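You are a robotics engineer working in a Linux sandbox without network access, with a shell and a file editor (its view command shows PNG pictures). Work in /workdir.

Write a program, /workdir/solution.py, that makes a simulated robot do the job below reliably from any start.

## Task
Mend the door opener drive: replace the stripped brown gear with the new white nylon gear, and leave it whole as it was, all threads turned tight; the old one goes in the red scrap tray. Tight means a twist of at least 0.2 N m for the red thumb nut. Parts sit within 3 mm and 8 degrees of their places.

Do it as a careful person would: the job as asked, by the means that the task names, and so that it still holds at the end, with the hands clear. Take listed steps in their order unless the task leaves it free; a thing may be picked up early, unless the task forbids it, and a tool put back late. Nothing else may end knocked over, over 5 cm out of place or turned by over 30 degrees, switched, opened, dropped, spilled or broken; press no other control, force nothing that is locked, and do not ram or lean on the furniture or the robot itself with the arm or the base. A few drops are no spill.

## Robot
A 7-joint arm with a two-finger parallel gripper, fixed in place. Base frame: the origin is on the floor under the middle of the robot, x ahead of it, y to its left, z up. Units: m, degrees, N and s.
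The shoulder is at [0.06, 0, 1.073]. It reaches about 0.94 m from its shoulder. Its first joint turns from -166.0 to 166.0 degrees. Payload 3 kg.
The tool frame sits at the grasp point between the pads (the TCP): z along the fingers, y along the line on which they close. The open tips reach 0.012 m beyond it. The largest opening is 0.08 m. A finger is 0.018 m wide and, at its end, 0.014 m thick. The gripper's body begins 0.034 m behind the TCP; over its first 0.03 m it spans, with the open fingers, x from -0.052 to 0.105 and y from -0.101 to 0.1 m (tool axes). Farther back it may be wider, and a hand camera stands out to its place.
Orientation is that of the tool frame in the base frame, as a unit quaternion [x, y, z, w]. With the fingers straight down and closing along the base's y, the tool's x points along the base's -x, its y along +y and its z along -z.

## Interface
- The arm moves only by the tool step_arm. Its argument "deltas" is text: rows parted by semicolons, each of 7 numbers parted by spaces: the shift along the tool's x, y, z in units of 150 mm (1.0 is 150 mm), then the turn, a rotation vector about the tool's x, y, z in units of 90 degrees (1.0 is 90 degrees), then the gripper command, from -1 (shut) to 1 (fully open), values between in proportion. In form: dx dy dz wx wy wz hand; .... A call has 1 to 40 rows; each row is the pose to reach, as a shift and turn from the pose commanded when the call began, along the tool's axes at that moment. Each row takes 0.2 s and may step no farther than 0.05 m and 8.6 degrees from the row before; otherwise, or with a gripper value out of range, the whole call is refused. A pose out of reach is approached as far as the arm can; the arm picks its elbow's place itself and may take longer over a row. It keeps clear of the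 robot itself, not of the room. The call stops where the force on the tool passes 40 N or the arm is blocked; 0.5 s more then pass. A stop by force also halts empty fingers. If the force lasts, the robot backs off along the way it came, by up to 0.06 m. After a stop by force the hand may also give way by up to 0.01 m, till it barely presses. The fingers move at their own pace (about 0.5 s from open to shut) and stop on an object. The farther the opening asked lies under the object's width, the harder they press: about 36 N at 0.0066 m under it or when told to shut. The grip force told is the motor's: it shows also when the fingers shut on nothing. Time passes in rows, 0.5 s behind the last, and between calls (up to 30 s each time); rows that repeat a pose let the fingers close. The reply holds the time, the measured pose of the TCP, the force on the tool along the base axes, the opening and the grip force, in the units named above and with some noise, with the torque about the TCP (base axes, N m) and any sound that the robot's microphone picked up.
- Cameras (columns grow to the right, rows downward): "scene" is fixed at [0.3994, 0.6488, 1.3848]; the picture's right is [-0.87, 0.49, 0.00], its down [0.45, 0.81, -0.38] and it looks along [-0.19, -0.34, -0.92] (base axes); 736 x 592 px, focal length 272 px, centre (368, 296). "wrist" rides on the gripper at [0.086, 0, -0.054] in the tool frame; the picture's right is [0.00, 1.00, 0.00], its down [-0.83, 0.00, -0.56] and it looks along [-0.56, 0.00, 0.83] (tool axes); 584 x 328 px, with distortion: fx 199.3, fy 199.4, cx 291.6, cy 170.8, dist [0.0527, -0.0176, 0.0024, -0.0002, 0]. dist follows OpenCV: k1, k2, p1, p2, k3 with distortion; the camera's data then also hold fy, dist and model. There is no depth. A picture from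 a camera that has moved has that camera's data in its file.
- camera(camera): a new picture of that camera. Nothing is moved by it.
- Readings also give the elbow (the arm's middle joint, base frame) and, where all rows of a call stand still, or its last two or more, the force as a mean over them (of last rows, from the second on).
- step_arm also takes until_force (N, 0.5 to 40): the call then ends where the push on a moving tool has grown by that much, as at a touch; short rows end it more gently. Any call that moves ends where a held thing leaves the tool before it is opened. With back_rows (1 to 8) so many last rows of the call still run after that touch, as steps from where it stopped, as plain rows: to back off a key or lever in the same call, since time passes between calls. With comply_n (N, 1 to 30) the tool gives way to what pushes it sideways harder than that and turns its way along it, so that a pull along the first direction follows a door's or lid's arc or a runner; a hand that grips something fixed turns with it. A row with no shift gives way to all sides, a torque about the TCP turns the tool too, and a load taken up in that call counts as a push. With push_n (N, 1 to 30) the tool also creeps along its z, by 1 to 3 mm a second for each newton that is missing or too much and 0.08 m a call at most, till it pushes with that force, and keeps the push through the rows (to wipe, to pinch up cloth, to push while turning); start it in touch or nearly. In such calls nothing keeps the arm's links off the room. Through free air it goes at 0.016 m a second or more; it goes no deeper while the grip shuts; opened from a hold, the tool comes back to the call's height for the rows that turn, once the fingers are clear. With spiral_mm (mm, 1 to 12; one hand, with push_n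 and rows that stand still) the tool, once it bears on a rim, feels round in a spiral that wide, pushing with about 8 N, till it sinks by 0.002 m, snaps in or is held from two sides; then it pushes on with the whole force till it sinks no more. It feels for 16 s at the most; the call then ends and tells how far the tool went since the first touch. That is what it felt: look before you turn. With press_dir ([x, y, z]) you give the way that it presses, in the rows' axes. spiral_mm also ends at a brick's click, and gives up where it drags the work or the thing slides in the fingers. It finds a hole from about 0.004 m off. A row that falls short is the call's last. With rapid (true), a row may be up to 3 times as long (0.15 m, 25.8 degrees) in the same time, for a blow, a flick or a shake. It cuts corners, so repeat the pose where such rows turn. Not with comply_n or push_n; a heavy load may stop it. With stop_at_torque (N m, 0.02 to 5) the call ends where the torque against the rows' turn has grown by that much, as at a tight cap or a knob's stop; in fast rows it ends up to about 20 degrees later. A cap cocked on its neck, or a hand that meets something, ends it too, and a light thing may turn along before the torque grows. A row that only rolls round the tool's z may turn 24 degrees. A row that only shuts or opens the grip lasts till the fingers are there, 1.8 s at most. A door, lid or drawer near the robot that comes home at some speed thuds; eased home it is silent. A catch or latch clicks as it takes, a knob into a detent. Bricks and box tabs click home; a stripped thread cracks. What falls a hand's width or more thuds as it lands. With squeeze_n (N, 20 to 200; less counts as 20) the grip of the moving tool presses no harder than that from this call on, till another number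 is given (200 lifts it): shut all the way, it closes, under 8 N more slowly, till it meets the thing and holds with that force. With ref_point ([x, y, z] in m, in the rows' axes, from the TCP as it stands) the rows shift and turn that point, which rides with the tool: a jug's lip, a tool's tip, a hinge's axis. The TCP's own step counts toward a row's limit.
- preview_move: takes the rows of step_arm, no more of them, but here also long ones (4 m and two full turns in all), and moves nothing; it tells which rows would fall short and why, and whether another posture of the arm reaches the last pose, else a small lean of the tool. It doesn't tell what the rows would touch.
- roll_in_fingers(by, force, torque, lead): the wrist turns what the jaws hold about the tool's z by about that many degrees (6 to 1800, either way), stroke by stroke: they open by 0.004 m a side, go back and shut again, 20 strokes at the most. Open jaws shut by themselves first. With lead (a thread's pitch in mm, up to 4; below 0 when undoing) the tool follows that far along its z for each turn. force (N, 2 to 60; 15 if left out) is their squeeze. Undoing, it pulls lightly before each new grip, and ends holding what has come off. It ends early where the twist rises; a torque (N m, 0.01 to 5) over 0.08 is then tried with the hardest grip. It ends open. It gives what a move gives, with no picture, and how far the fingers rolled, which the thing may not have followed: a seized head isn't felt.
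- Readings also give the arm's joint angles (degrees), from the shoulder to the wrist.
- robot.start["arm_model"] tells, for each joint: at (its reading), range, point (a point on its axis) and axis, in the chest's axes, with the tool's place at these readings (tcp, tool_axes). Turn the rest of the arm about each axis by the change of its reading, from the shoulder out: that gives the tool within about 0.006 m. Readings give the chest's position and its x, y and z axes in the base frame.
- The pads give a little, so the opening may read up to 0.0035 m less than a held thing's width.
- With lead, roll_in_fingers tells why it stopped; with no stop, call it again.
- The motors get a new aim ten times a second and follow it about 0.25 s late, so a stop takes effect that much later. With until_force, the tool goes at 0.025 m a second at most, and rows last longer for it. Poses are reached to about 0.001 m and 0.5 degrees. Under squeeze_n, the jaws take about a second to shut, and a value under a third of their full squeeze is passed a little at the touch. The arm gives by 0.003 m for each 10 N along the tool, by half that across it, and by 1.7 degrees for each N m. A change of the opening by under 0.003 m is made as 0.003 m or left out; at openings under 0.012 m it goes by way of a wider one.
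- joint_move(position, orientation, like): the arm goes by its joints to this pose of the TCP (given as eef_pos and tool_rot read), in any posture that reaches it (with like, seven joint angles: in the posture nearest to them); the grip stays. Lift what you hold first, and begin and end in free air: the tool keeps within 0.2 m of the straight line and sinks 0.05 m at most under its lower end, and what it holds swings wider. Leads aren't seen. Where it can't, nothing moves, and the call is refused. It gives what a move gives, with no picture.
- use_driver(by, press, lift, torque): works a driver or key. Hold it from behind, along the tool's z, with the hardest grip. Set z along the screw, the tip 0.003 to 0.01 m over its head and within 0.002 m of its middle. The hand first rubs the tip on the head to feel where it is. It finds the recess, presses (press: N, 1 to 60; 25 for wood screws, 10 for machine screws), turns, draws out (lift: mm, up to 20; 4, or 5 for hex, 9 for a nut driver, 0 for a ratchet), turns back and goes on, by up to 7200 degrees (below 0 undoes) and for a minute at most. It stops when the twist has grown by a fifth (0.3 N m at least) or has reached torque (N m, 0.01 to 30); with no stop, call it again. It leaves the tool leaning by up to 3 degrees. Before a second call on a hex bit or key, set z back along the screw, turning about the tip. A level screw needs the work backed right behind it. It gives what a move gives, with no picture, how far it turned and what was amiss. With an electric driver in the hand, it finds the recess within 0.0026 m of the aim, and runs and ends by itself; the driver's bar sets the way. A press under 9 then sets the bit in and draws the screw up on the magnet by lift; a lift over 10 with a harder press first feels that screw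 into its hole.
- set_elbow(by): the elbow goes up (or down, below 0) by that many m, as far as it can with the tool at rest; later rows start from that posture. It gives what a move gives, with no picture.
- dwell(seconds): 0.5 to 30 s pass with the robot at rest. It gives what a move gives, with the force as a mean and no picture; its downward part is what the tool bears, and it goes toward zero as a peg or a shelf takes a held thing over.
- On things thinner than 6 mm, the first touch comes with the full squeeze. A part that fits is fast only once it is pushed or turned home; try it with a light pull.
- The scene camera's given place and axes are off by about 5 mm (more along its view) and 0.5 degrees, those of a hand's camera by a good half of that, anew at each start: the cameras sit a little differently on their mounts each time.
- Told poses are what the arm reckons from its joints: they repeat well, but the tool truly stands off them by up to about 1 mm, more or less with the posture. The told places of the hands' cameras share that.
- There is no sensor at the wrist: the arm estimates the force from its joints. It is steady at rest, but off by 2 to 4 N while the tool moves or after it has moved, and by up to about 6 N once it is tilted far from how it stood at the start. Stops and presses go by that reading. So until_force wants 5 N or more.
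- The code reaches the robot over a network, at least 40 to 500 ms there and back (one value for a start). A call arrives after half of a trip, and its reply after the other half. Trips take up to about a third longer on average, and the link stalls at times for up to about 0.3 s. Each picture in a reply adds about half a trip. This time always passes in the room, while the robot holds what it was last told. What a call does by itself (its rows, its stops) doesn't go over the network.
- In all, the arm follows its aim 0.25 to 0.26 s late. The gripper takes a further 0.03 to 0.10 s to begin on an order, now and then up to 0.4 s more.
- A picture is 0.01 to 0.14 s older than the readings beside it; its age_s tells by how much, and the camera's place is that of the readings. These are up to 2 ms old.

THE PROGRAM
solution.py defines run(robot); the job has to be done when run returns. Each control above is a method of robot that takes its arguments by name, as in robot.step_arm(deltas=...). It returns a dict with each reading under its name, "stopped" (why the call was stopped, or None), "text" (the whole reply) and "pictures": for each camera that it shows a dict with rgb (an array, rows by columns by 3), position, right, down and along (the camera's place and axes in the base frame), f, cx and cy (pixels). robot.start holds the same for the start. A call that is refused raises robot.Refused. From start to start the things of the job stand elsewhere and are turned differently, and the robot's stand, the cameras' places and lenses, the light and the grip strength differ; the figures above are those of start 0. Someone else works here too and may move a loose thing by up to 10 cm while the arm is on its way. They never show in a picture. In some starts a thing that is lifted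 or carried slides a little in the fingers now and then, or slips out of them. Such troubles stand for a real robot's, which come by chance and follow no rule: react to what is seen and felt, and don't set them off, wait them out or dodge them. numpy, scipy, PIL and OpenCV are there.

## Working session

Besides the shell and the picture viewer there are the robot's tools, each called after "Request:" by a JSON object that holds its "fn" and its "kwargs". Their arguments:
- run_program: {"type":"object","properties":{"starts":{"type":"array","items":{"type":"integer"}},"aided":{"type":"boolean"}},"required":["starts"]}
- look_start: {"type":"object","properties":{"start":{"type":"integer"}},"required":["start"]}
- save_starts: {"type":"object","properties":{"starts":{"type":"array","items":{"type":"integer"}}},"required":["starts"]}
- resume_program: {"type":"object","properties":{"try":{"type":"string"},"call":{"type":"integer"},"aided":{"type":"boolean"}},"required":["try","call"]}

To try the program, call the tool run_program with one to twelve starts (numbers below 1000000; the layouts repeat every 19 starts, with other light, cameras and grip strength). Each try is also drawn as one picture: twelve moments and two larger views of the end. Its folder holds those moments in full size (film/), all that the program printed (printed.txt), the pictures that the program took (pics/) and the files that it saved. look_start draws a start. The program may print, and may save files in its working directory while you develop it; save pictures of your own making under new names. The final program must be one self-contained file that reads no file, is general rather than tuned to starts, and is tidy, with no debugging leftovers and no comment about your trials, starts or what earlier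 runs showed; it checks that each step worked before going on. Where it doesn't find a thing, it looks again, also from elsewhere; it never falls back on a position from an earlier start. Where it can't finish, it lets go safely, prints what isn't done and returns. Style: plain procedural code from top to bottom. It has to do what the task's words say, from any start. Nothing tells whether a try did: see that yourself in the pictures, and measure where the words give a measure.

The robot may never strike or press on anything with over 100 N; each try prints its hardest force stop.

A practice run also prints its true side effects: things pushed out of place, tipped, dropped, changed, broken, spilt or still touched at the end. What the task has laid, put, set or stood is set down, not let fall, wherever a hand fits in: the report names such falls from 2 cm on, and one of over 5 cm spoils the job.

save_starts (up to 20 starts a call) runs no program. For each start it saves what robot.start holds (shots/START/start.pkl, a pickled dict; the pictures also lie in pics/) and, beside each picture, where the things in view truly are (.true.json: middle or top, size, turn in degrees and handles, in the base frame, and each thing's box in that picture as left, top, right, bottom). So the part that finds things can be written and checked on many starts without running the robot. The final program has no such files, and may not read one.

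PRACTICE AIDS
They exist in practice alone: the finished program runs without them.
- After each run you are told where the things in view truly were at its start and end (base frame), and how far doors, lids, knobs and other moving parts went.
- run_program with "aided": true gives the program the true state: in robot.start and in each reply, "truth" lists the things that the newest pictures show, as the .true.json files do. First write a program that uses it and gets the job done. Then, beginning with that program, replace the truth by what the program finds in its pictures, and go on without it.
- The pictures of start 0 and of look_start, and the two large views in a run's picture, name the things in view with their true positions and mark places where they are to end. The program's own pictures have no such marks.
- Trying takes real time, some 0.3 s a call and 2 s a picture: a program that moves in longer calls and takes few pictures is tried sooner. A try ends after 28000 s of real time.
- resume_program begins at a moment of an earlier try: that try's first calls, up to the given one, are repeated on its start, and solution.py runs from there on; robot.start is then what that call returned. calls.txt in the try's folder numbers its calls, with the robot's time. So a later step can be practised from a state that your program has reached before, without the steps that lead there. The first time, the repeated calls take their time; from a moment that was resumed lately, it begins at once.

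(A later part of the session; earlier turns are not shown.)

```bash
cd /workdir && sed -n 1,520p solution.py
```

```text
"""Replaces the stripped gear of the door opener drive.

Every thing has a small model of solids and edges. The edges are fitted to the hand camera's
pictures to find and check the things, and the solids keep the hand clear of them.
"""
import contextlib
import functools
import itertools

import cv2
import numpy as np
from scipy.optimize import minimize
from scipy.spatial.transform import Rotation

MM = 0.001
SHOULDER = np.array([0.06, 0.0, 1.073])
BENCH_HEIGHT = 0.74     # for the first search; then it is measured at the drive
CAMERA_IN_TOOL = np.array([[0, -0.82709, -0.56207, 0.0867], [1, 0, 0, -0.00035],
                           [0, -0.56207, 0.82709, -0.0537], [0, 0, 0, 1]])
UPPER_ARM, FOREARM, FOREARM_RADIUS = 0.3266, 0.3928, 0.062
THREAD_PITCH = 1.25     # mm
TIGHT = 0.2             # N m
SQUEEZE = 0.0035        # how far under a part's width the jaws are set to carry it
TRAY_FLOOR = 0.004
DECK = 0.0686           # the height of the drive's top plate
SEEN = 0.22             # the least support from a picture's edges for a thing to count as seen
LEANS = (0, -10, -18, -23, -26, -29, 10, 18, 23, 28, 33, 37, 41)
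RIGHTING_LEANS = range(-30, 51, 5)
RIGHTING_ROLL = 26

arm = {}            # the latest readings, the opening asked for, and the camera's true mounting
things = {}         # name: (holder, pose in the holder's frame); held by bench, drive, tray or hand
bench = {}          # its height, a picture of all of it, and the tool's poses that were blocked
fallen = set()      # the parts that may lie anyhow
fastened = set()    # the parts that have been screwed tight or pressed home


# Poses

def frame(x, y, z, yaw=0.0):
    return motion([x, y, z, 0, 0, yaw])


def motion(six):
    """The pose for a shift and a rotation vector in degrees."""
    pose = np.eye(4)
    pose[:3, :3] = Rotation.from_rotvec(six[3:], degrees=True).as_matrix()
    pose[:3, 3] = six[:3]
    return pose


def difference(a, b):
    """The shift and rotation vector that lead from pose a to pose b, in a's axes."""
    step = np.linalg.inv(a) @ b
    return np.r_[step[:3, 3], Rotation.from_matrix(step[:3, :3]).as_rotvec(degrees=True)]


def apply(pose, points):
    return np.asarray(points, float) @ pose[:3, :3].T + pose[:3, 3]


def yaw_of(pose):
    return np.degrees(np.arctan2(pose[1, 0], pose[0, 0]))


def tilt_of(pose):
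    return np.degrees(np.arccos(np.clip(pose[2, 2], -1, 1)))


def wrap(angle, period=360.0):
    return (angle + period / 2) % period - period / 2


def azimuth(point):
    return np.degrees(np.arctan2(point[1] - SHOULDER[1], point[0] - SHOULDER[0]))


def raised(pose, height):
    return frame(0, 0, height) @ pose


def turned(pose, yaw):
    """The pose turned about the vertical through its own origin."""
    return frame(*pose[:3, 3], yaw) @ frame(*-pose[:3, 3]) @ pose


def tool_pose(point, yaw, lean=0.0, roll=0.0):
    """Fingers down and the camera's side toward yaw; a lean tips the fingers that way."""
    return frame(*point, yaw) @ motion([0, 0, 0, roll, -lean, 0]) @ np.diag([1.0, -1, -1, 1])


def grid(radius, step):
    ticks = np.arange(-int(radius / step), int(radius / step) + 1) * step
    return np.array([[x, y, 0] for x in ticks for y in ticks])


# Models, in mm. An edge is a row of points, each with its direction.

def line(start, end, spacing=3.0):
    start, end = np.array(start, float), np.array(end, float)
    length = np.linalg.norm(end - start)
    count = int(np.ceil(length / spacing))
    return [[*(start + (end - start) * (i + 0.5) / count) * MM, *(end - start) / length]
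            for i in range(count)]


def loop(corners, z, spacing=3.0):
    return [row for a, b in zip(corners, corners[1:] + corners[:1])
            for row in line([*a, z], [*b, z], spacing)]


def circle(diameter, z, x=0.0):
    turns = np.linspace(0, 2 * np.pi, max(16, int(1.5 * diameter)), endpoint=False)
    return [[(x + diameter / 2 * np.cos(a)) * MM, diameter / 2 * np.sin(a) * MM, z * MM,
             -np.sin(a), np.cos(a), 0] for a in turns]


def rectangle(length, width, z, corner=0.0, spacing=3.0):
    corners = [[sx * (length / 2 - corner) + corner * np.cos(a),
                sy * (width / 2 - corner) + corner * np.sin(a)]
               for k, (sx, sy) in enumerate([(1, 1), (-1, 1), (-1, -1), (1, -1)])
               for a in np.radians(90 * k + np.linspace(0, 90, 7 if corner else 1))]
    return loop(corners, z, spacing)


def teeth(count, root, tip, z, phase=0.0, foot=2.15, head=1.0):
    corners = [[radius * np.cos(a) - side * np.sin(a), radius * np.sin(a) + side * np.cos(a)]
               for a in np.radians(phase + np.arange(count) * 360 / count)
               for radius, side in ((root, -foot), (tip, -head), (tip, head), (root, foot))]
    return loop(corners, z, 4.0)


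def box(length, width, low, high, x=0.0, corner=0.0):
    return np.array([x, length / 2, width / 2, corner, low, high]) * MM


def drum(diameter, low, high, x=0.0):
    return box(diameter, diameter, low, high, x, diameter / 2)


def solid_points(solid):
    """Points round the bottom and the top of a solid, and the middle of its bottom."""
    x, a, b, corner, low, high = solid / MM
    rows = [row for z in (low, high) for row in rectangle(2 * a + 0.1, 2 * b + 0.1, z, corner, 10)]
    return np.array([row[:3] for row in rows] + [[0, 0, low * MM]]) + [x * MM, 0, 0]


def model(colour, pitch, solids, edges, **handling):
    """pitch is the turn after which the thing looks the same, 0 if it is round."""
    return dict(colour=colour, pitch=pitch, solids=np.array(solids), edges=np.array(edges),
                hulls=[solid_points(solid) for solid in solids], **handling)


def gear_model(colour):
    return model(colour, 36, [drum(54, 0, 12), drum(29, 12, 28.3)],
                 teeth(20, 22.2, 27.6, 12, 9) + teeth(10, 9.5, 14.8, 28.3) + circle(8.2, 28.3),
                 seat=(-12, 72), grip=28, width=27.6, jaws=44, turn=-36, free=54,
                 tilts=(0, 90, 128, 180))


def nut_model(x):
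    return model('red', 0, [drum(27.5, 6, 18), drum(18, 0, 18)],
                 circle(27.5, 18) + circle(8.4, 18),
                 seat=(x, 124), grip=15, width=26.5, jaws=42, turn=-90, free=20, rest=7.5,
                 seen=0.6, tilts=(0, 51, 90, 180),
                 underside=np.array(circle(27.5, 6) + circle(18, 0) + circle(8, 0)))


# Handling: seat (along the drive, up), grip height, width when held, jaws' opening beside the
# part, the tool's turn against the drive, the lift that frees the part from its pins, the
# height at which it comes to rest before it is screwed or pressed home, the support that it
# must have from a picture to count as seen on the bench, and the tilts at which it can lie there.
MODELS = {
    'drive': model(
        'grey', 360,
        [box(212, 84, 0, 68.6), box(22, 120, 0, 5.9, 115), box(22, 120, 0, 5.9, -115),
         drum(16, 68, 112, 89), drum(8, 112, 137, 89), drum(16, 68, 112, -89),
         drum(8, 112, 137, -89), drum(8, 68, 120, -12), drum(8, 68, 115, 26),
         drum(16, 68, 86.8, 26)],
        rectangle(211.6, 83.9, 68.6) + circle(8, 120, -12) + circle(8, 115, 26)
        + circle(8, 137, 88.7) + circle(8, 137, -88.7) + circle(16, 86.8, 26)
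        + [row for row in rectangle(251.6, 119.6, 5.9) if abs(row[0]) > 0.108]),
    'pinion': model(
        'grey', 36, [drum(29, 0, 13)], teeth(10, 9.7, 14.9, 13) + circle(8, 15),
        seat=(-50, 72), grip=30, jaws=44, turn=-90),
    'brown gear': gear_model('brown'),
    'white gear': gear_model('white'),
    'collar': model(
        'brass', 0, [drum(18, 0, 10.7)], circle(18, 10.7) + circle(8.8, 10.7) + circle(18, 0.5),
        seat=(-12, 100.3), grip=14.8, width=16.8, jaws=34, turn=-36, free=26, seen=0.45,
        tilts=(0, 90), underside=np.array(circle(18, 0) + circle(8.8, 0) + circle(18, 10.2))),
    'output gear': model(
        'grey', 18,
        [drum(54, 0, 12.3), drum(23.4, 12, 23), drum(17.7, 23, 42), drum(12, 42, 53)],
        teeth(20, 21.9, 27.2, 12.3, 9) + circle(23.4, 23) + circle(17.7, 42) + circle(12.1, 53),
        seat=(26, 87), grip=39, width=17.2, jaws=36, turn=0, free=35, tilts=(0, 90, 117)),
    'bridge': model(
        'grey', 360, [box(208, 36, 0, 12.3, corner=12)],
        rectangle(207.9, 36.1, 12.3, 12) + circle(8.5, 12.3, -12) + circle(18.5, 12.3, 26)
        + circle(9, 12.3, 89) + circle(9, 12.3, -89),
        seat=(0, 112), grip=14.8, width=35.8, jaws=52, turn=0, free=35, seen=0.6, tilts=(0, 90)),
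    'motor-side nut': nut_model(-89),
    'output-side nut': nut_model(89),
    'sprocket': model(
        'grey', 360 / 11, [drum(43, 0, 3.7), drum(24, 3, 18)],
        teeth(11, 14.8, 21.8, 3.7, 0, 3.5, 1.4) + teeth(11, 14.8, 21.8, 0.3, 0, 3.5, 1.4)
        + circle(24, 18) + circle(12.1, 18),
        seat=(26, 130), grip=18.5, width=22.9, jaws=40, turn=-90, free=22, rest=2,
        seen=0.33, tilts=(0, 124, 180)),
    'tray': model(
        'red', 180, [box(128, 98, 0, 29, corner=6)],
        rectangle(128.4, 97.7, 29, 6.5) + rectangle(128.4, 98.4, 1, 6.5),
        hollow=np.array([box(122, 92, 4, 99, corner=3)]), grip=90, jaws=80),
    'leaflet': model(
        'white', 360, [box(440, 340, -3, 0)], rectangle(420, 324, 0, spacing=8.0)),
}
NUTS = ('motor-side nut', 'output-side nut')
LEAFLET_STANCE = motion([0, 0, 0.133, 55, 0, 0])
COVERING = ('sprocket', *NUTS, 'bridge', 'output gear', 'collar')      # from the top down
BENEATH = {'white gear': 'pinion', 'output gear': 'white gear', 'bridge': 'output gear'}


def pad_edges(opening):
    """The edges of the two finger pads, in the tool's frame."""
    rows = []
    for side in (1, -1):
        y = side * opening / MM / 2
        rows += line([7.4, y + side * 10.1, -3], [7.4, y + side * 10.1, 9], 1.5)
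        rows += line([5.4, y + side * 8.45, -4.85], [-7, y + side * 8.45, -4.85], 1.5)
        rows += line([7.4, y + side * 1.5, 10.95], [7.4, y + side * 9, 10.95], 1.5)
        rows += line([-9, y + side * 1.5, -4.85], [-9, y + side * 7.5, -4.85], 1.5)
    return np.array(rows)


def finger_sections(opening, side):
    """The corners of three cross sections of a finger, from its tip up, in the tool's frame."""
    sections = ((12, 8.5, 0, 14), (-5, 9, 0, 15), (-34, 11, 8, 36))
    return np.array([[[sx * x, side * (opening / MM / 2 + y), z] for sx in (1, -1) for y in ys]
                     for z, x, *ys in sections]) * MM


@functools.lru_cache
def hand_points(opening):
    """Points on the fingers, the hand's body, its camera and the wrist, in the tool's frame."""
    points = []
    for side in (1, -1):
        tip, pad, root = finger_sections(opening, side)
        for section in [tip, (tip + pad) / 2, *np.linspace(pad, root, 5)]:
            points += [*section, *(section + section[[1, 3, 0, 2]]) / 2]
    for z, step in ((-0.034, 0.01), (-0.08, 0.02)):
        points += [[x, y, z] for x in np.arange(-0.03, 0.031, step)
                   for y in np.arange(-0.1, 0.101, step)]
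        points += [[x, y, z - 0.65 * max(abs(x - 0.02) - 0.05, 0)]
                   for x in np.r_[-0.052, 0.045:0.106:step] for y in np.arange(-0.04, 0.041, step)]
    points += [[0.06 * np.cos(a), 0.06 * np.sin(a), z]
               for a in np.arange(12) * np.pi / 6 for z in (-0.12, -0.16, -0.2)]
    return np.array(points)


def wrist(tool):
    """The middle of the wrist for a pose of the tool, and its axis across the forearm."""
    flange = tool[:3, 3] - 0.2065 * tool[:3, 2]
    across = np.cross(flange - SHOULDER, tool[:3, 2])
    across /= np.linalg.norm(across)
    return flange - 0.088 * np.cross(tool[:3, 2], across), across


def wrist_bend(tool):
    """By how many degrees the fingers point down more steeply than the forearm."""
    x, y, z = wrist(tool)[0] - SHOULDER
    out, stretch = np.hypot(x, y), np.linalg.norm([x, y, z])
    at_wrist = np.arccos((FOREARM ** 2 + stretch ** 2 - UPPER_ARM ** 2) / (2 * FOREARM * stretch))
    fingers = np.arctan2(-tool[2, 2], tool[:2, 2] @ [x, y] / out)
    return np.degrees(fingers - np.arctan2(-z, out) - at_wrist) - 12.1


def solid_distance(solids, points):
    x, a, b, corner, low, high = solids.T
    px, py, pz = (points[..., axis, None] for axis in range(3))
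    dx, dy = np.abs(px - x) - a + corner, np.abs(py) - b + corner
    side = np.hypot(np.maximum(dx, 0), np.maximum(dy, 0)) + np.minimum(np.maximum(dx, dy), 0)
    side, dz = side - corner, np.maximum(low - pz, pz - high)
    outside = np.hypot(np.maximum(side, 0), np.maximum(dz, 0))
    return (outside + np.minimum(np.maximum(side, dz), 0)).min(-1)


def distance(name, pose, points):
    """The signed distance from each point to a thing."""
    shape, local = MODELS[name], apply(np.linalg.inv(pose), points)
    gaps = solid_distance(shape['solids'], local)
    return np.maximum(gaps, -solid_distance(shape['hollow'], local)) if 'hollow' in shape else gaps


def middle_of(name):
    """The middle of a thing's widest solid, in its own frame."""
    return np.array([0, 0, MODELS[name]['solids'][0, 4:].mean()])


def bottom_of(name, pose):
    return apply(pose, np.vstack(MODELS[name]['hulls']))[:, 2].min()


# Where things are

def holder_pose(holder):
    if holder == 'bench':
        return np.eye(4)
    return arm['pose'] if holder == 'hand' else pose_of(holder)


def pose_of(name):
    holder, pose = things[name]
    return holder_pose(holder) @ pose


def record(name, holder, pose):
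    things[name] = (holder, np.linalg.inv(holder_pose(holder)) @ pose)


def held_by(holder):
    return [name for name in things if things[name][0] == holder]


def others(name):
    """The things at rest, but for this one."""
    return [other for other in things if other != name and things[other][0] != 'hand']


def seat_pose(name, turn=0.0):
    along, height = MODELS[name]['seat']
    return pose_of('drive') @ frame(along * MM, 0, height * MM, turn)


def record_drive(pose):
    """Notes the drive as it is found, with all its parts on."""
    record('drive', 'bench', pose)
    for name in ('pinion', 'brown gear', *COVERING):
        record(name, 'drive', seat_pose(name))


def front_yaw():
    """The direction square to the drive that points to the robot's side."""
    drive = pose_of('drive')
    inward = azimuth(drive[:3, 3]) + 180
    return inward + wrap(yaw_of(drive) - 90 - inward, 180)


# Seeing

def make_view(picture):
    axes = np.column_stack([picture['right'], picture['down'], picture['along']])
    camera = frame(*picture['position'])
    camera[:3, :3] = Rotation.from_matrix(axes).as_matrix()
    view = dict(picture, camera=camera, tool=camera @ np.linalg.inv(CAMERA_IN_TOOL))
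    view['soft'] = cv2.GaussianBlur(np.sqrt(np.float32(picture['rgb']) + 10), (0, 0), 0.7)

    # Edge strength with its direction as a doubled angle, so that dark and bright sides count alike
    gx, gy = (cv2.Sobel(view['soft'], cv2.CV_32F, *order) / 8 for order in ((1, 0), (0, 1)))
    xx, yy, xy = (gx * gx).sum(2), (gy * gy).sum(2), (gx * gy).sum(2)
    field = np.dstack([xx - yy, 2 * xy]) / (xx + yy + 0.06)[..., None]
    view['field'] = cv2.GaussianBlur(field, (0, 0), 0.8)

    free = np.ones(field.shape[:2], np.float32)
    for side in (1, -1):
        sections = project(view, apply(view['tool'], finger_sections(arm['opening'], side)))
        paint(free, sections[:2], 0)
        paint(free, sections[1:], 0)
    view['free'] = cv2.erode(free, np.ones((7, 7)), borderValue=0)
    return view


def paint(mask, pixels, value):
    corners = np.int32(pixels[np.abs(pixels).max(-1) < 2000].round())
    if len(corners):
        cv2.fillConvexPoly(mask, cv2.convexHull(corners), value)


def project(view, points, mount=None):
    camera = view['camera'] @ (arm['mount'] if mount is None else mount)
    local = apply(np.linalg.inv(camera), points)
    depth = np.maximum(local[..., 2], 1e-4)
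    x, y = local[..., 0] / depth, local[..., 1] / depth
    k1, k2, p1, p2, k3 = view['dist']
    r2 = np.minimum(x * x + y * y, 3.5)
    gain = 1 + r2 * (k1 + r2 * (k2 + r2 * k3)) + np.maximum(2 * (p1 * y + p2 * x), -0.1)
    column = view['f'] * (x * gain + p2 * r2) + view['cx']
    row = view['fy'] * (y * gain + p1 * r2) + view['cy']
    return np.stack([column, row], -1)


def sample(image, pixels):
    places = np.float32(pixels).reshape(-1, pixels.shape[-2], 2)
    values = cv2.remap(image, places, None, cv2.INTER_LINEAR)
    return values.reshape(pixels.shape[:-1] + image.shape[2:])


def placed(pose, edges):
    return np.hstack([apply(pose, edges[:, :3]), edges[:, 3:] @ pose[:3, :3].T])


def edge_pixels(view, edges, shifts=0.0):
    """The pixels of edge points, and the unit normals there."""
    pixels = project(view, edges[:, :3] + shifts)
    along = project(view, edges[:, :3] + shifts + 1e-4 * edges[:, 3:]) - pixels
    along /= np.linalg.norm(along, axis=-1, keepdims=True) + 1e-12
    return pixels, np.stack([along[..., 1], -along[..., 0]], -1)


def support(view, edges, shifts=0.0):
    """How well the picture shows these edges: about 0 for not at all, and 1 at best."""
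    pixels, normals = edge_pixels(view, edges, shifts)
    field, nx, ny = sample(view['field'], pixels), normals[..., 0], normals[..., 1]
    return (field[..., 0] * (nx * nx - ny * ny) + field[..., 1] * 2 * nx * ny).mean(-1)


def edge_offsets(view, pixels, normals, reach):
    """How many pixels along each normal the picture's edge lies, and a weight for each."""
    steps = np.arange(-reach - 1, reach + 1.01, 0.5)
    profile = sample(view['soft'], pixels[:, None] + normals[:, None] * steps[:, None])
    slope = np.linalg.norm(profile[:, 2:] - profile[:, :-2], axis=2)
    left, middle, right = slope[:, :-2], slope[:, 1:-1], slope[:, 2:]
    peaks = np.where((middle >= left) & (middle > right), middle, 0)
    nearness = np.exp(-0.5 * (steps[2:-2] / reach) ** 2)
    best = np.arange(len(pixels)), (np.sqrt(peaks) * nearness).argmax(1)
    bend = np.maximum(2 * middle[best] - left[best] - right[best], 1e-6)
    offsets = steps[2:-2][best[1]] + np.clip(0.25 * (right[best] - left[best]) / bend, -0.5, 0.5)
    return offsets, np.minimum(peaks[best] / 0.8, 1) / np.sqrt(1 + (4 * offsets / reach) ** 2)


def visible_edges(view, name, pose):
    """The edges of a thing at this pose that nothing hides, in its own frame."""
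    scene = {other: pose_of(other) for other in others(name)}
    scene.update({other: view['tool'] @ things[other][1] for other in held_by('hand')})
    scene[name] = pose
    edges = MODELS[name]['edges']
    if name == 'drive':
        for other in held_by('drive'):
            scene[other] = pose @ things[other][1]
            if other == 'bridge' or other in NUTS:
                edges = np.vstack([edges, placed(things[other][1], MODELS[other]['edges'])])
    points = apply(pose, edges[:, :3])
    seen = sample(view['free'], project(view, points)) > 0.99
    rays = (view['camera'] @ arm['mount'])[:3, 3] - points
    lengths = np.linalg.norm(rays, axis=1, keepdims=True)
    steps = np.minimum(np.r_[0.002:0.02:0.002, 0.02:0.25:0.004] / lengths, 1)
    paths = points[:, None] + rays[:, None] * steps[..., None]
    for other, other_pose in scene.items():
        seen[seen] = distance(other, other_pose, paths[seen]).min(1) > 0.0001
    return edges[seen]


def refine(view, edges, pose, freedom, calibrate=False):
    """Fits a pose to the picture's edges; to calibrate, also the camera's mounting."""
    mount, pads = arm['mount'], placed(view['tool'], pad_edges(arm['opening']))[:99 * calibrate]
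    spread = np.r_[freedom, np.array([0.003] * 3 + [0.35] * 3) * calibrate] + 1e-9
    change = np.zeros(12)
    for reach in (3, 2, 2, 1.5, 1.5, 1.5):
        current = np.vstack([placed(pose @ motion(change[:6]), edges), pads])
        pixels, normals = edge_pixels(view, current)
        offsets, weights = edge_offsets(view, pixels, normals, reach)
        columns = []
        for trial in change + 1e-3 * np.diag(spread):
            points = np.vstack([apply(pose @ motion(trial[:6]), edges[:, :3]), pads[:, :3]])
            moved = project(view, points, mount @ motion(trial[6:])) - pixels
            columns.append(1e3 * (moved * normals).sum(1) * weights)
        slopes = np.array(columns)
        change += spread * np.linalg.solve(slopes @ slopes.T + np.eye(12),
                                           slopes @ (offsets * weights) - change / spread)
        arm['mount'] = mount @ motion(change[6:]) if calibrate else mount
    return pose @ motion(change[:6])


def track(view, name, guess, radius, turn=None, rise=0.0007):
    """The pose of a thing within radius and turn of a guess, and the picture's support for it.

    With no radius, the thing is taken to be on a pin, and is looked for up to rise higher.
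    """
    edges = visible_edges(view, name, guess)
    if len(edges) < 12:
        return guess, 0.0
    pitch = MODELS[name]['pitch']
    turn = (pitch / 2 if pitch < 90 else 3.0) if turn is None else turn
    step = max(np.linalg.norm(guess[:3, 3] - view['camera'][:3, 3]) / view['f'], radius / 14)
    size = np.linalg.norm(edges[:, :2], axis=1).max()
    yaws = np.linspace(-turn, turn, 2 * int(np.ceil(np.radians(turn) * size / step)) + 1)
    shifts = grid(radius, step) if radius else np.outer(np.arange(-0.002, rise, step), [0, 0, 1])
    poses, few = [turned(guess, yaw) for yaw in yaws], edges[::1 + len(edges) // 120]
    scores = np.array([support(view, placed(pose, few), shifts[:, None]) for pose in poses])
    which, where = np.unravel_index(scores.argmax(), scores.shape)
    pose = frame(*shifts[where]) @ poses[which]
    edges = visible_edges(view, name, pose)
    if len(edges) < 12:
        return guess, 0.0
    play = 0.003 if radius else 0.0001
    pose = refine(view, edges, pose, [play, play, min(rise, 0.003), 0, 0, 3.0 * (pitch > 0)])
    return pose, support(view, placed(pose, edges))


def colour_map(view, colour):
    """How much each pixel has of a colour, from 0 to 1, judged against the bench's wood."""
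    logs = np.log(cv2.GaussianBlur(np.float32(view['rgb']), (0, 0), 0.8) + 8)
    red, blue, light = logs[..., 0] - logs[..., 1], logs[..., 2] - logs[..., 1], logs[..., 1]
    wood = (red - blue > 0.35) & (red < 0.5)
    if wood.any():
        red, blue, light = (channel - np.median(channel[wood]) for channel in (red, blue, light))
    grey = blue - red - 0.33
    grooves = cv2.morphologyEx(light, cv2.MORPH_BLACKHAT, np.ones((11, 11)))
    amount = {'red': red - 0.4, 'grey': grey, 'white': np.minimum(grey, light + 0.1),
              'brass': -blue - 0.2,
              'brown': np.minimum(red - blue + 0.4 * grooves - 0.2, 0.33 - red),
              'steel': np.minimum(grey + 0.11, 0.32 - 1.5 * grey),
              'wood': np.minimum(0.4 - red, 0.07 - grey),
              'bare wood': 0.1 - np.abs(red) - np.abs(blue)}[colour]
    return np.clip(0.5 + 4 * amount, 0, 1) * view['free']


def patches(view, name, guess, radius, turn, least):
    """Poses near a guess where a thing's colour fills its outline, each with how well it does."""
    _, a, b, corner, _, top = MODELS[name]['solids'][0] / MM
    step, rim = max(min(b / 3, 10) * MM, radius / 80), min(b / 2.5, 12)
```

View /tmp/collars.png

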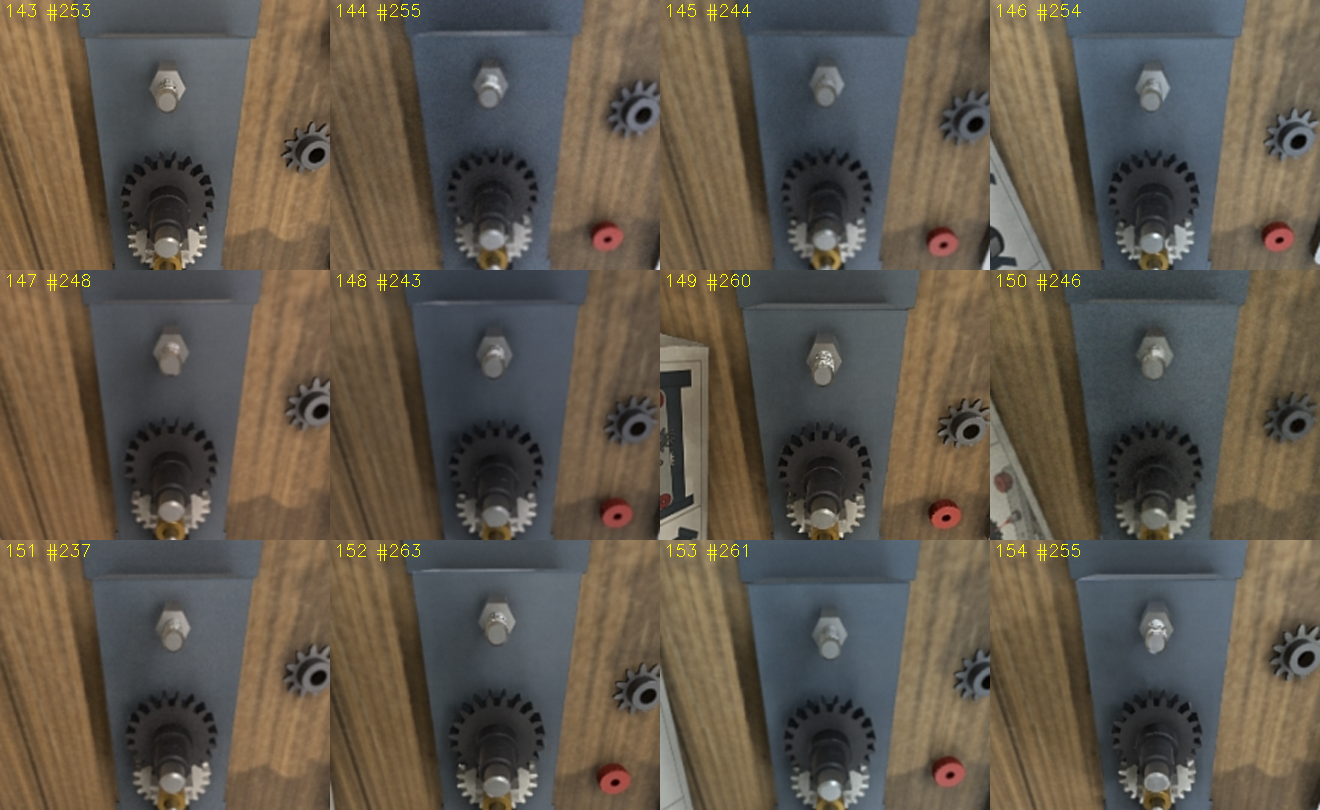

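```bash
cd /workdir && for d in runs/047_start*; do echo "== $d"; cat $d/printed.txt | head -20; done; ls runs/047_start143; grep -n "open(\|imwrite\|truth\|pickle\|np.load\|np.save" solution.py; sed -n 1330,1468p solution.py
```

```text
== runs/047_start143
The drive is mended and the old gear is in the scrap tray.
== runs/047_start144
Trying again: the fingers missed the collar.
The drive is mended and the old gear is in the scrap tray.
== runs/047_start145
The drive is mended and the old gear is in the scrap tray.
== runs/047_start146
The drive is mended and the old gear is in the scrap tray.
== runs/047_start147
The drive is mended and the old gear is in the scrap tray.
== runs/047_start148
The drive is mended and the old gear is in the scrap tray.
== runs/047_start149
The drive is mended and the old gear is in the scrap tray.
== runs/047_start150
The drive is mended and the old gear is in the scrap tray.
== runs/047_start151
The drive is mended and the old gear is in the scrap tray.
== runs/047_start152
The drive is mended and the old gear is in the scrap tray.
== runs/047_start153
Trying again: the sprocket slipped.
The drive is mended and the old gear is in the scrap tray.
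== runs/047_start154
The drive is mended and the old gear is in the scrap tray.
calls.txt
film
film.png
pics
printed.txt
solution.py
            return fastened.add(name)
    raise RuntimeError('the %s does not snap home' % name)


def fit(robot, name, first_sight):
    """Puts the held part on its seat in the drive, in mesh with the gear before it."""
    free = MODELS[name]['free'] * MM
    driver = BENEATH[name] if 'gear' in name else None
    turn = seat_turn(name, wrap(-wrap(yaw_of(things[driver][1]), 36) / 2, 18) if driver else 0.0)
    hover(robot, release_pose(name, seat_pose(name, turn)), free)
    view = look(robot)
    if name != 'bridge':
        follow_drive(view)
    if np.linalg.norm((see_in_hand(view, name) - first_sight)[:3, 3]) > 0.001:
        raise RuntimeError('the %s slid in the fingers' % name)

    tool = release_pose(name, seat_pose(name, turn))
    hover(robot, tool, free + 0.008)
    move(robot, raised(tool, free), 0.003)
    arm.update(jaws=0.0, snapped=False)
    slide_on(robot, name, tool)
    if name == 'sprocket':
        press_home(robot, name)
    if name in NUTS:
        tighten(robot, name, tool)
    let_go(robot, name, 'drive', seat_pose(name, turn))


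def carry(robot, name, holder):
    """Takes a part that has just been located to the bench, the tray or its seat in the drive."""
    try:
        grip_pose(name)
    except RuntimeError:
        fallen.add(name)        # hemmed in, so any grip has to do to get it out
    if name in fallen:
        grasp_fallen(robot, name)
        move(robot, raised(arm['pose'], 0.04), 0.005)
        return set_down(robot, name, 'tray' if holder == 'tray' else 'bench', 0.03)
    lift = MODELS[name]['free'] * MM if things[name][0] == 'drive' else 0.015
    grasp(robot, name)
    first_sight = see_in_hand(look(robot), name) if holder == 'drive' else None
    if name == 'sprocket' and lift > 0.02:
        pull_off(robot)
    move(robot, raised(arm['pose'], lift), 0.005)
    if holder != 'drive':
        set_down(robot, name, holder)
    elif arm['pose'][2, 2] < -0.999:
        fit(robot, name, first_sight)
    else:
        bench['blocked'].append(arm['pose'])
        set_down(robot, name, 'bench')      # elsewhere, so that the hand need not lean


def recover(robot):
    """After a mishap: lifts the hand, and stands on the bench whatever it still holds."""
    for name in held_by('hand'):
        part = pose_of(name)
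        if gripped(name):
            continue
        if np.linalg.norm((part - seat_pose(name))[:2, 3]) < 0.004:
            record(name, 'drive', seat_pose(name))
        else:
            record(name, 'bench', frame(*part[:2, 3], bench['height'], yaw_of(part)))
            fallen.add(name)
    if not held_by('hand'):
        set_jaws(robot, min(arm['opening'] + 0.014, 0.08))
    move(robot, raised(arm['pose'], lift_to_clear(arm['pose'], 0.0)), 0.005)
    for name in held_by('hand'):
        set_down(robot, name, 'bench', 0.03)


def in_place(name, holder):
    if things[name][0] != holder or name in fallen:
        return False
    if holder != 'drive':
        return True
    if name == 'sprocket' and abs(wrap(yaw_of(things[name][1]), MODELS[name]['pitch'])) > 7:
        return False
    height = (pose_of(name) - seat_pose(name))[2, 3]
    return height < 0.002 and (name in fastened or 'rest' not in MODELS[name])


def bring(robot, name, holder):
    """Moves a part to the bench, the tray or the drive, until a look shows that it is there."""
    mishap = False
    for _ in range(12):
        try:
            if mishap:
                recover(robot)
                if holder == 'drive' and name in BENEATH:
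                    inspect(robot, BENEATH[name])
                mishap = False
            if holder == 'tray':
                locate(robot, 'tray')
            locate(robot, name)
            if in_place(name, holder):
                return
            carry(robot, name, holder)
        except (RuntimeError, robot.Refused) as trouble:
            print('Trying again: %s.' % trouble)
            mishap = True
    raise RuntimeError('the %s could not be brought to the %s' % (name, holder))


def withdraw(robot):
    """Puts down what the hand still holds, and takes the hand clear of the work."""
    for _ in range(3):
        try:
            recover(robot)
            return travel(robot, from_polar(0.45, azimuth(arm['pose'][:3, 3]), 1.1))
        except (RuntimeError, robot.Refused) as trouble:
            print('The hand is not clear yet: %s.' % trouble)


def run(robot):
    things.clear()
    fallen.clear()
    fastened.clear()
    bench.update(height=BENCH_HEIGHT, blocked=[])
    arm.update(mount=np.eye(4), jaws=0.08, snapped=False)
    note(robot.start)
    steps = [(name, 'bench') for name in COVERING] + [('brown gear', 'tray')]
    steps += [(name, 'drive') for name in ('white gear', *reversed(COVERING))]
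    steps += [('brown gear', 'tray')]       # once more, in case someone has moved it meanwhile
    try:
        find_drive(robot)
        find_leaflet(robot)
        locate(robot, 'tray')
        locate(robot, 'white gear')
        while steps:
            if steps[0][0] == 'white gear':
                inspect(robot, 'pinion')
            bring(robot, *steps[0])
            steps.pop(0)
        print('The drive is mended and the old gear is in the scrap tray.')
    except (RuntimeError, robot.Refused) as trouble:
        print('Stopped: %s.' % trouble)
        print('Still to do or check: %s.' % ', '.join('%s to the %s' % step for step in steps))
    withdraw(robot)
```

```bash
cd /workdir && grep -n "def tighten" -A48 solution.py; for d in runs/047_start*; do cmp -s $d/solution.py solution.py && echo "$d same program"; done; grep -n "roll_in_fingers\|stop_at_torque" runs/047_start143/calls.txt | cut -c1-260
```

```text
1221:def tighten(robot, name, tool):
1222-    record(name, 'drive', pose_of(name))
1223-    arm['jaws'] = MODELS[name]['jaws'] * MM
1224-    for _ in range(8):
1225-        stopped = note(robot.roll_in_fingers(by=1800, force=30, torque=1.6 * TIGHT,
1226-                                             lead=THREAD_PITCH))
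1227-        move(robot, raised(tool, 0.004))
1228-        if stopped and snug(robot, name, tool):
1229-            return fastened.add(name)
1230-    raise RuntimeError('the %s does not get tight' % name)
1231-
1232-
1233-def reach_down(robot, name, tool, heights, slack):
1234-    """Lowers the open fingers round a part, by way of these heights over the tool's pose."""
1235-    hover(robot, tool, heights[0])
1236-    if any(feel(robot, raised(tool, height), 8, 0.004) for height in heights[1:]):
1237-        if height_over(tool) > slack:
1238-            bench['blocked'].append(tool)
1239-            raise RuntimeError('the fingers met something over the %s' % name)
1240-        ease_off(robot)
1241-
1242-
1243-def grasp(robot, name):
1244-    """Takes hold of a part that has just been located."""
1245-    shape, tool = MODELS[name], grip_pose(name)
1246-    above = shape['solids'][-1, 5] - shape['grip'] * MM + 0.03
1247-    reach_down(robot, name, tool, (0.07, above, 0), 0.002)
1248-    fastened.discard(name)
1249-    if name in NUTS and things[name][0] == 'drive':
1250-        unscrew(robot, name, tool)
1251-    else:
1252-        set_jaws(robot, shape['width'] * MM - SQUEEZE)
1253-    if not gripped(name):
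1254-        raise RuntimeError('the fingers missed the %s' % name)
1255-    take_hold(name)
1256-
1257-
1258-def grasp_fallen(robot, name):
1259-    tool, opening = fallen_grip(name)
1260-    set_jaws(robot, opening)
1261-    reach_down(robot, name, tool, (0.05, 0), 0.005)
1262-    set_jaws(robot, 0.0)
1263-    if not gripped(name):
1264-        bench['blocked'].append(tool)
1265-        raise RuntimeError('the fingers missed the %s' % name)
1266-    record(name, 'hand', pose_of(name))
1267-
1268-
1269-def let_go(robot, name, holder, pose):
runs/047_start143 same program
runs/047_start144 same program
runs/047_start145 same program
runs/047_start146 same program
runs/047_start147 same program
runs/047_start148 same program
runs/047_start149 same program
runs/047_start150 same program
runs/047_start151 same program
runs/047_start152 same program
runs/047_start153 same program
runs/047_start154 same program
46:46 149.1 s roll_in_fingers
49:49 223.4 s roll_in_fingers
52:52 254.3 s roll_in_fingers
70:70 365.6 s roll_in_fingers
73:73 437.4 s roll_in_fingers
76:76 467.5 s roll_in_fingers
260:260 852.0 s roll_in_fingers
262:262 917.9 s roll_in_fingers
264:264 946.8 s roll_in_fingers
287:287 1042.4 s roll_in_fingers
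289:289 1110.7 s roll_in_fingers
291:291 1139.0 s roll_in_fingers
```

```bash
cd /workdir && grep -n "def snug" -A24 solution.py; python3 -m py_compile solution.py && echo compiles
```

```text
1209:def snug(robot, name, tool):
1210-    """Turns a nut on in short steps with the hardest grip; tells whether it is tight."""
1211-    move(robot, raised(turned(tool, 44), 0.002))
1212-    set_jaws(robot, 0.0)
1213-    torques = []
1214-    while len(torques) < 11 and sum(torques[-3:]) / 3 < 2 * TIGHT:
1215-        send(robot, [turned(arm['pose'], -8)] * 2)
1216-        torques.append(arm['torque'])
1217-    set_jaws(robot, open_jaws(name))
1218-    return np.mean(sorted(torques)[-3:]) > 1.25 * TIGHT
1219-
1220-
1221-def tighten(robot, name, tool):
1222-    record(name, 'drive', pose_of(name))
1223-    arm['jaws'] = MODELS[name]['jaws'] * MM
1224-    for _ in range(8):
1225-        stopped = note(robot.roll_in_fingers(by=1800, force=30, torque=1.6 * TIGHT,
1226-                                             lead=THREAD_PITCH))
1227-        move(robot, raised(tool, 0.004))
1228-        if stopped and snug(robot, name, tool):
1229-            return fastened.add(name)
1230-    raise RuntimeError('the %s does not get tight' % name)
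1231-
1232-
1233-def reach_down(robot, name, tool, heights, slack):
compiles
```

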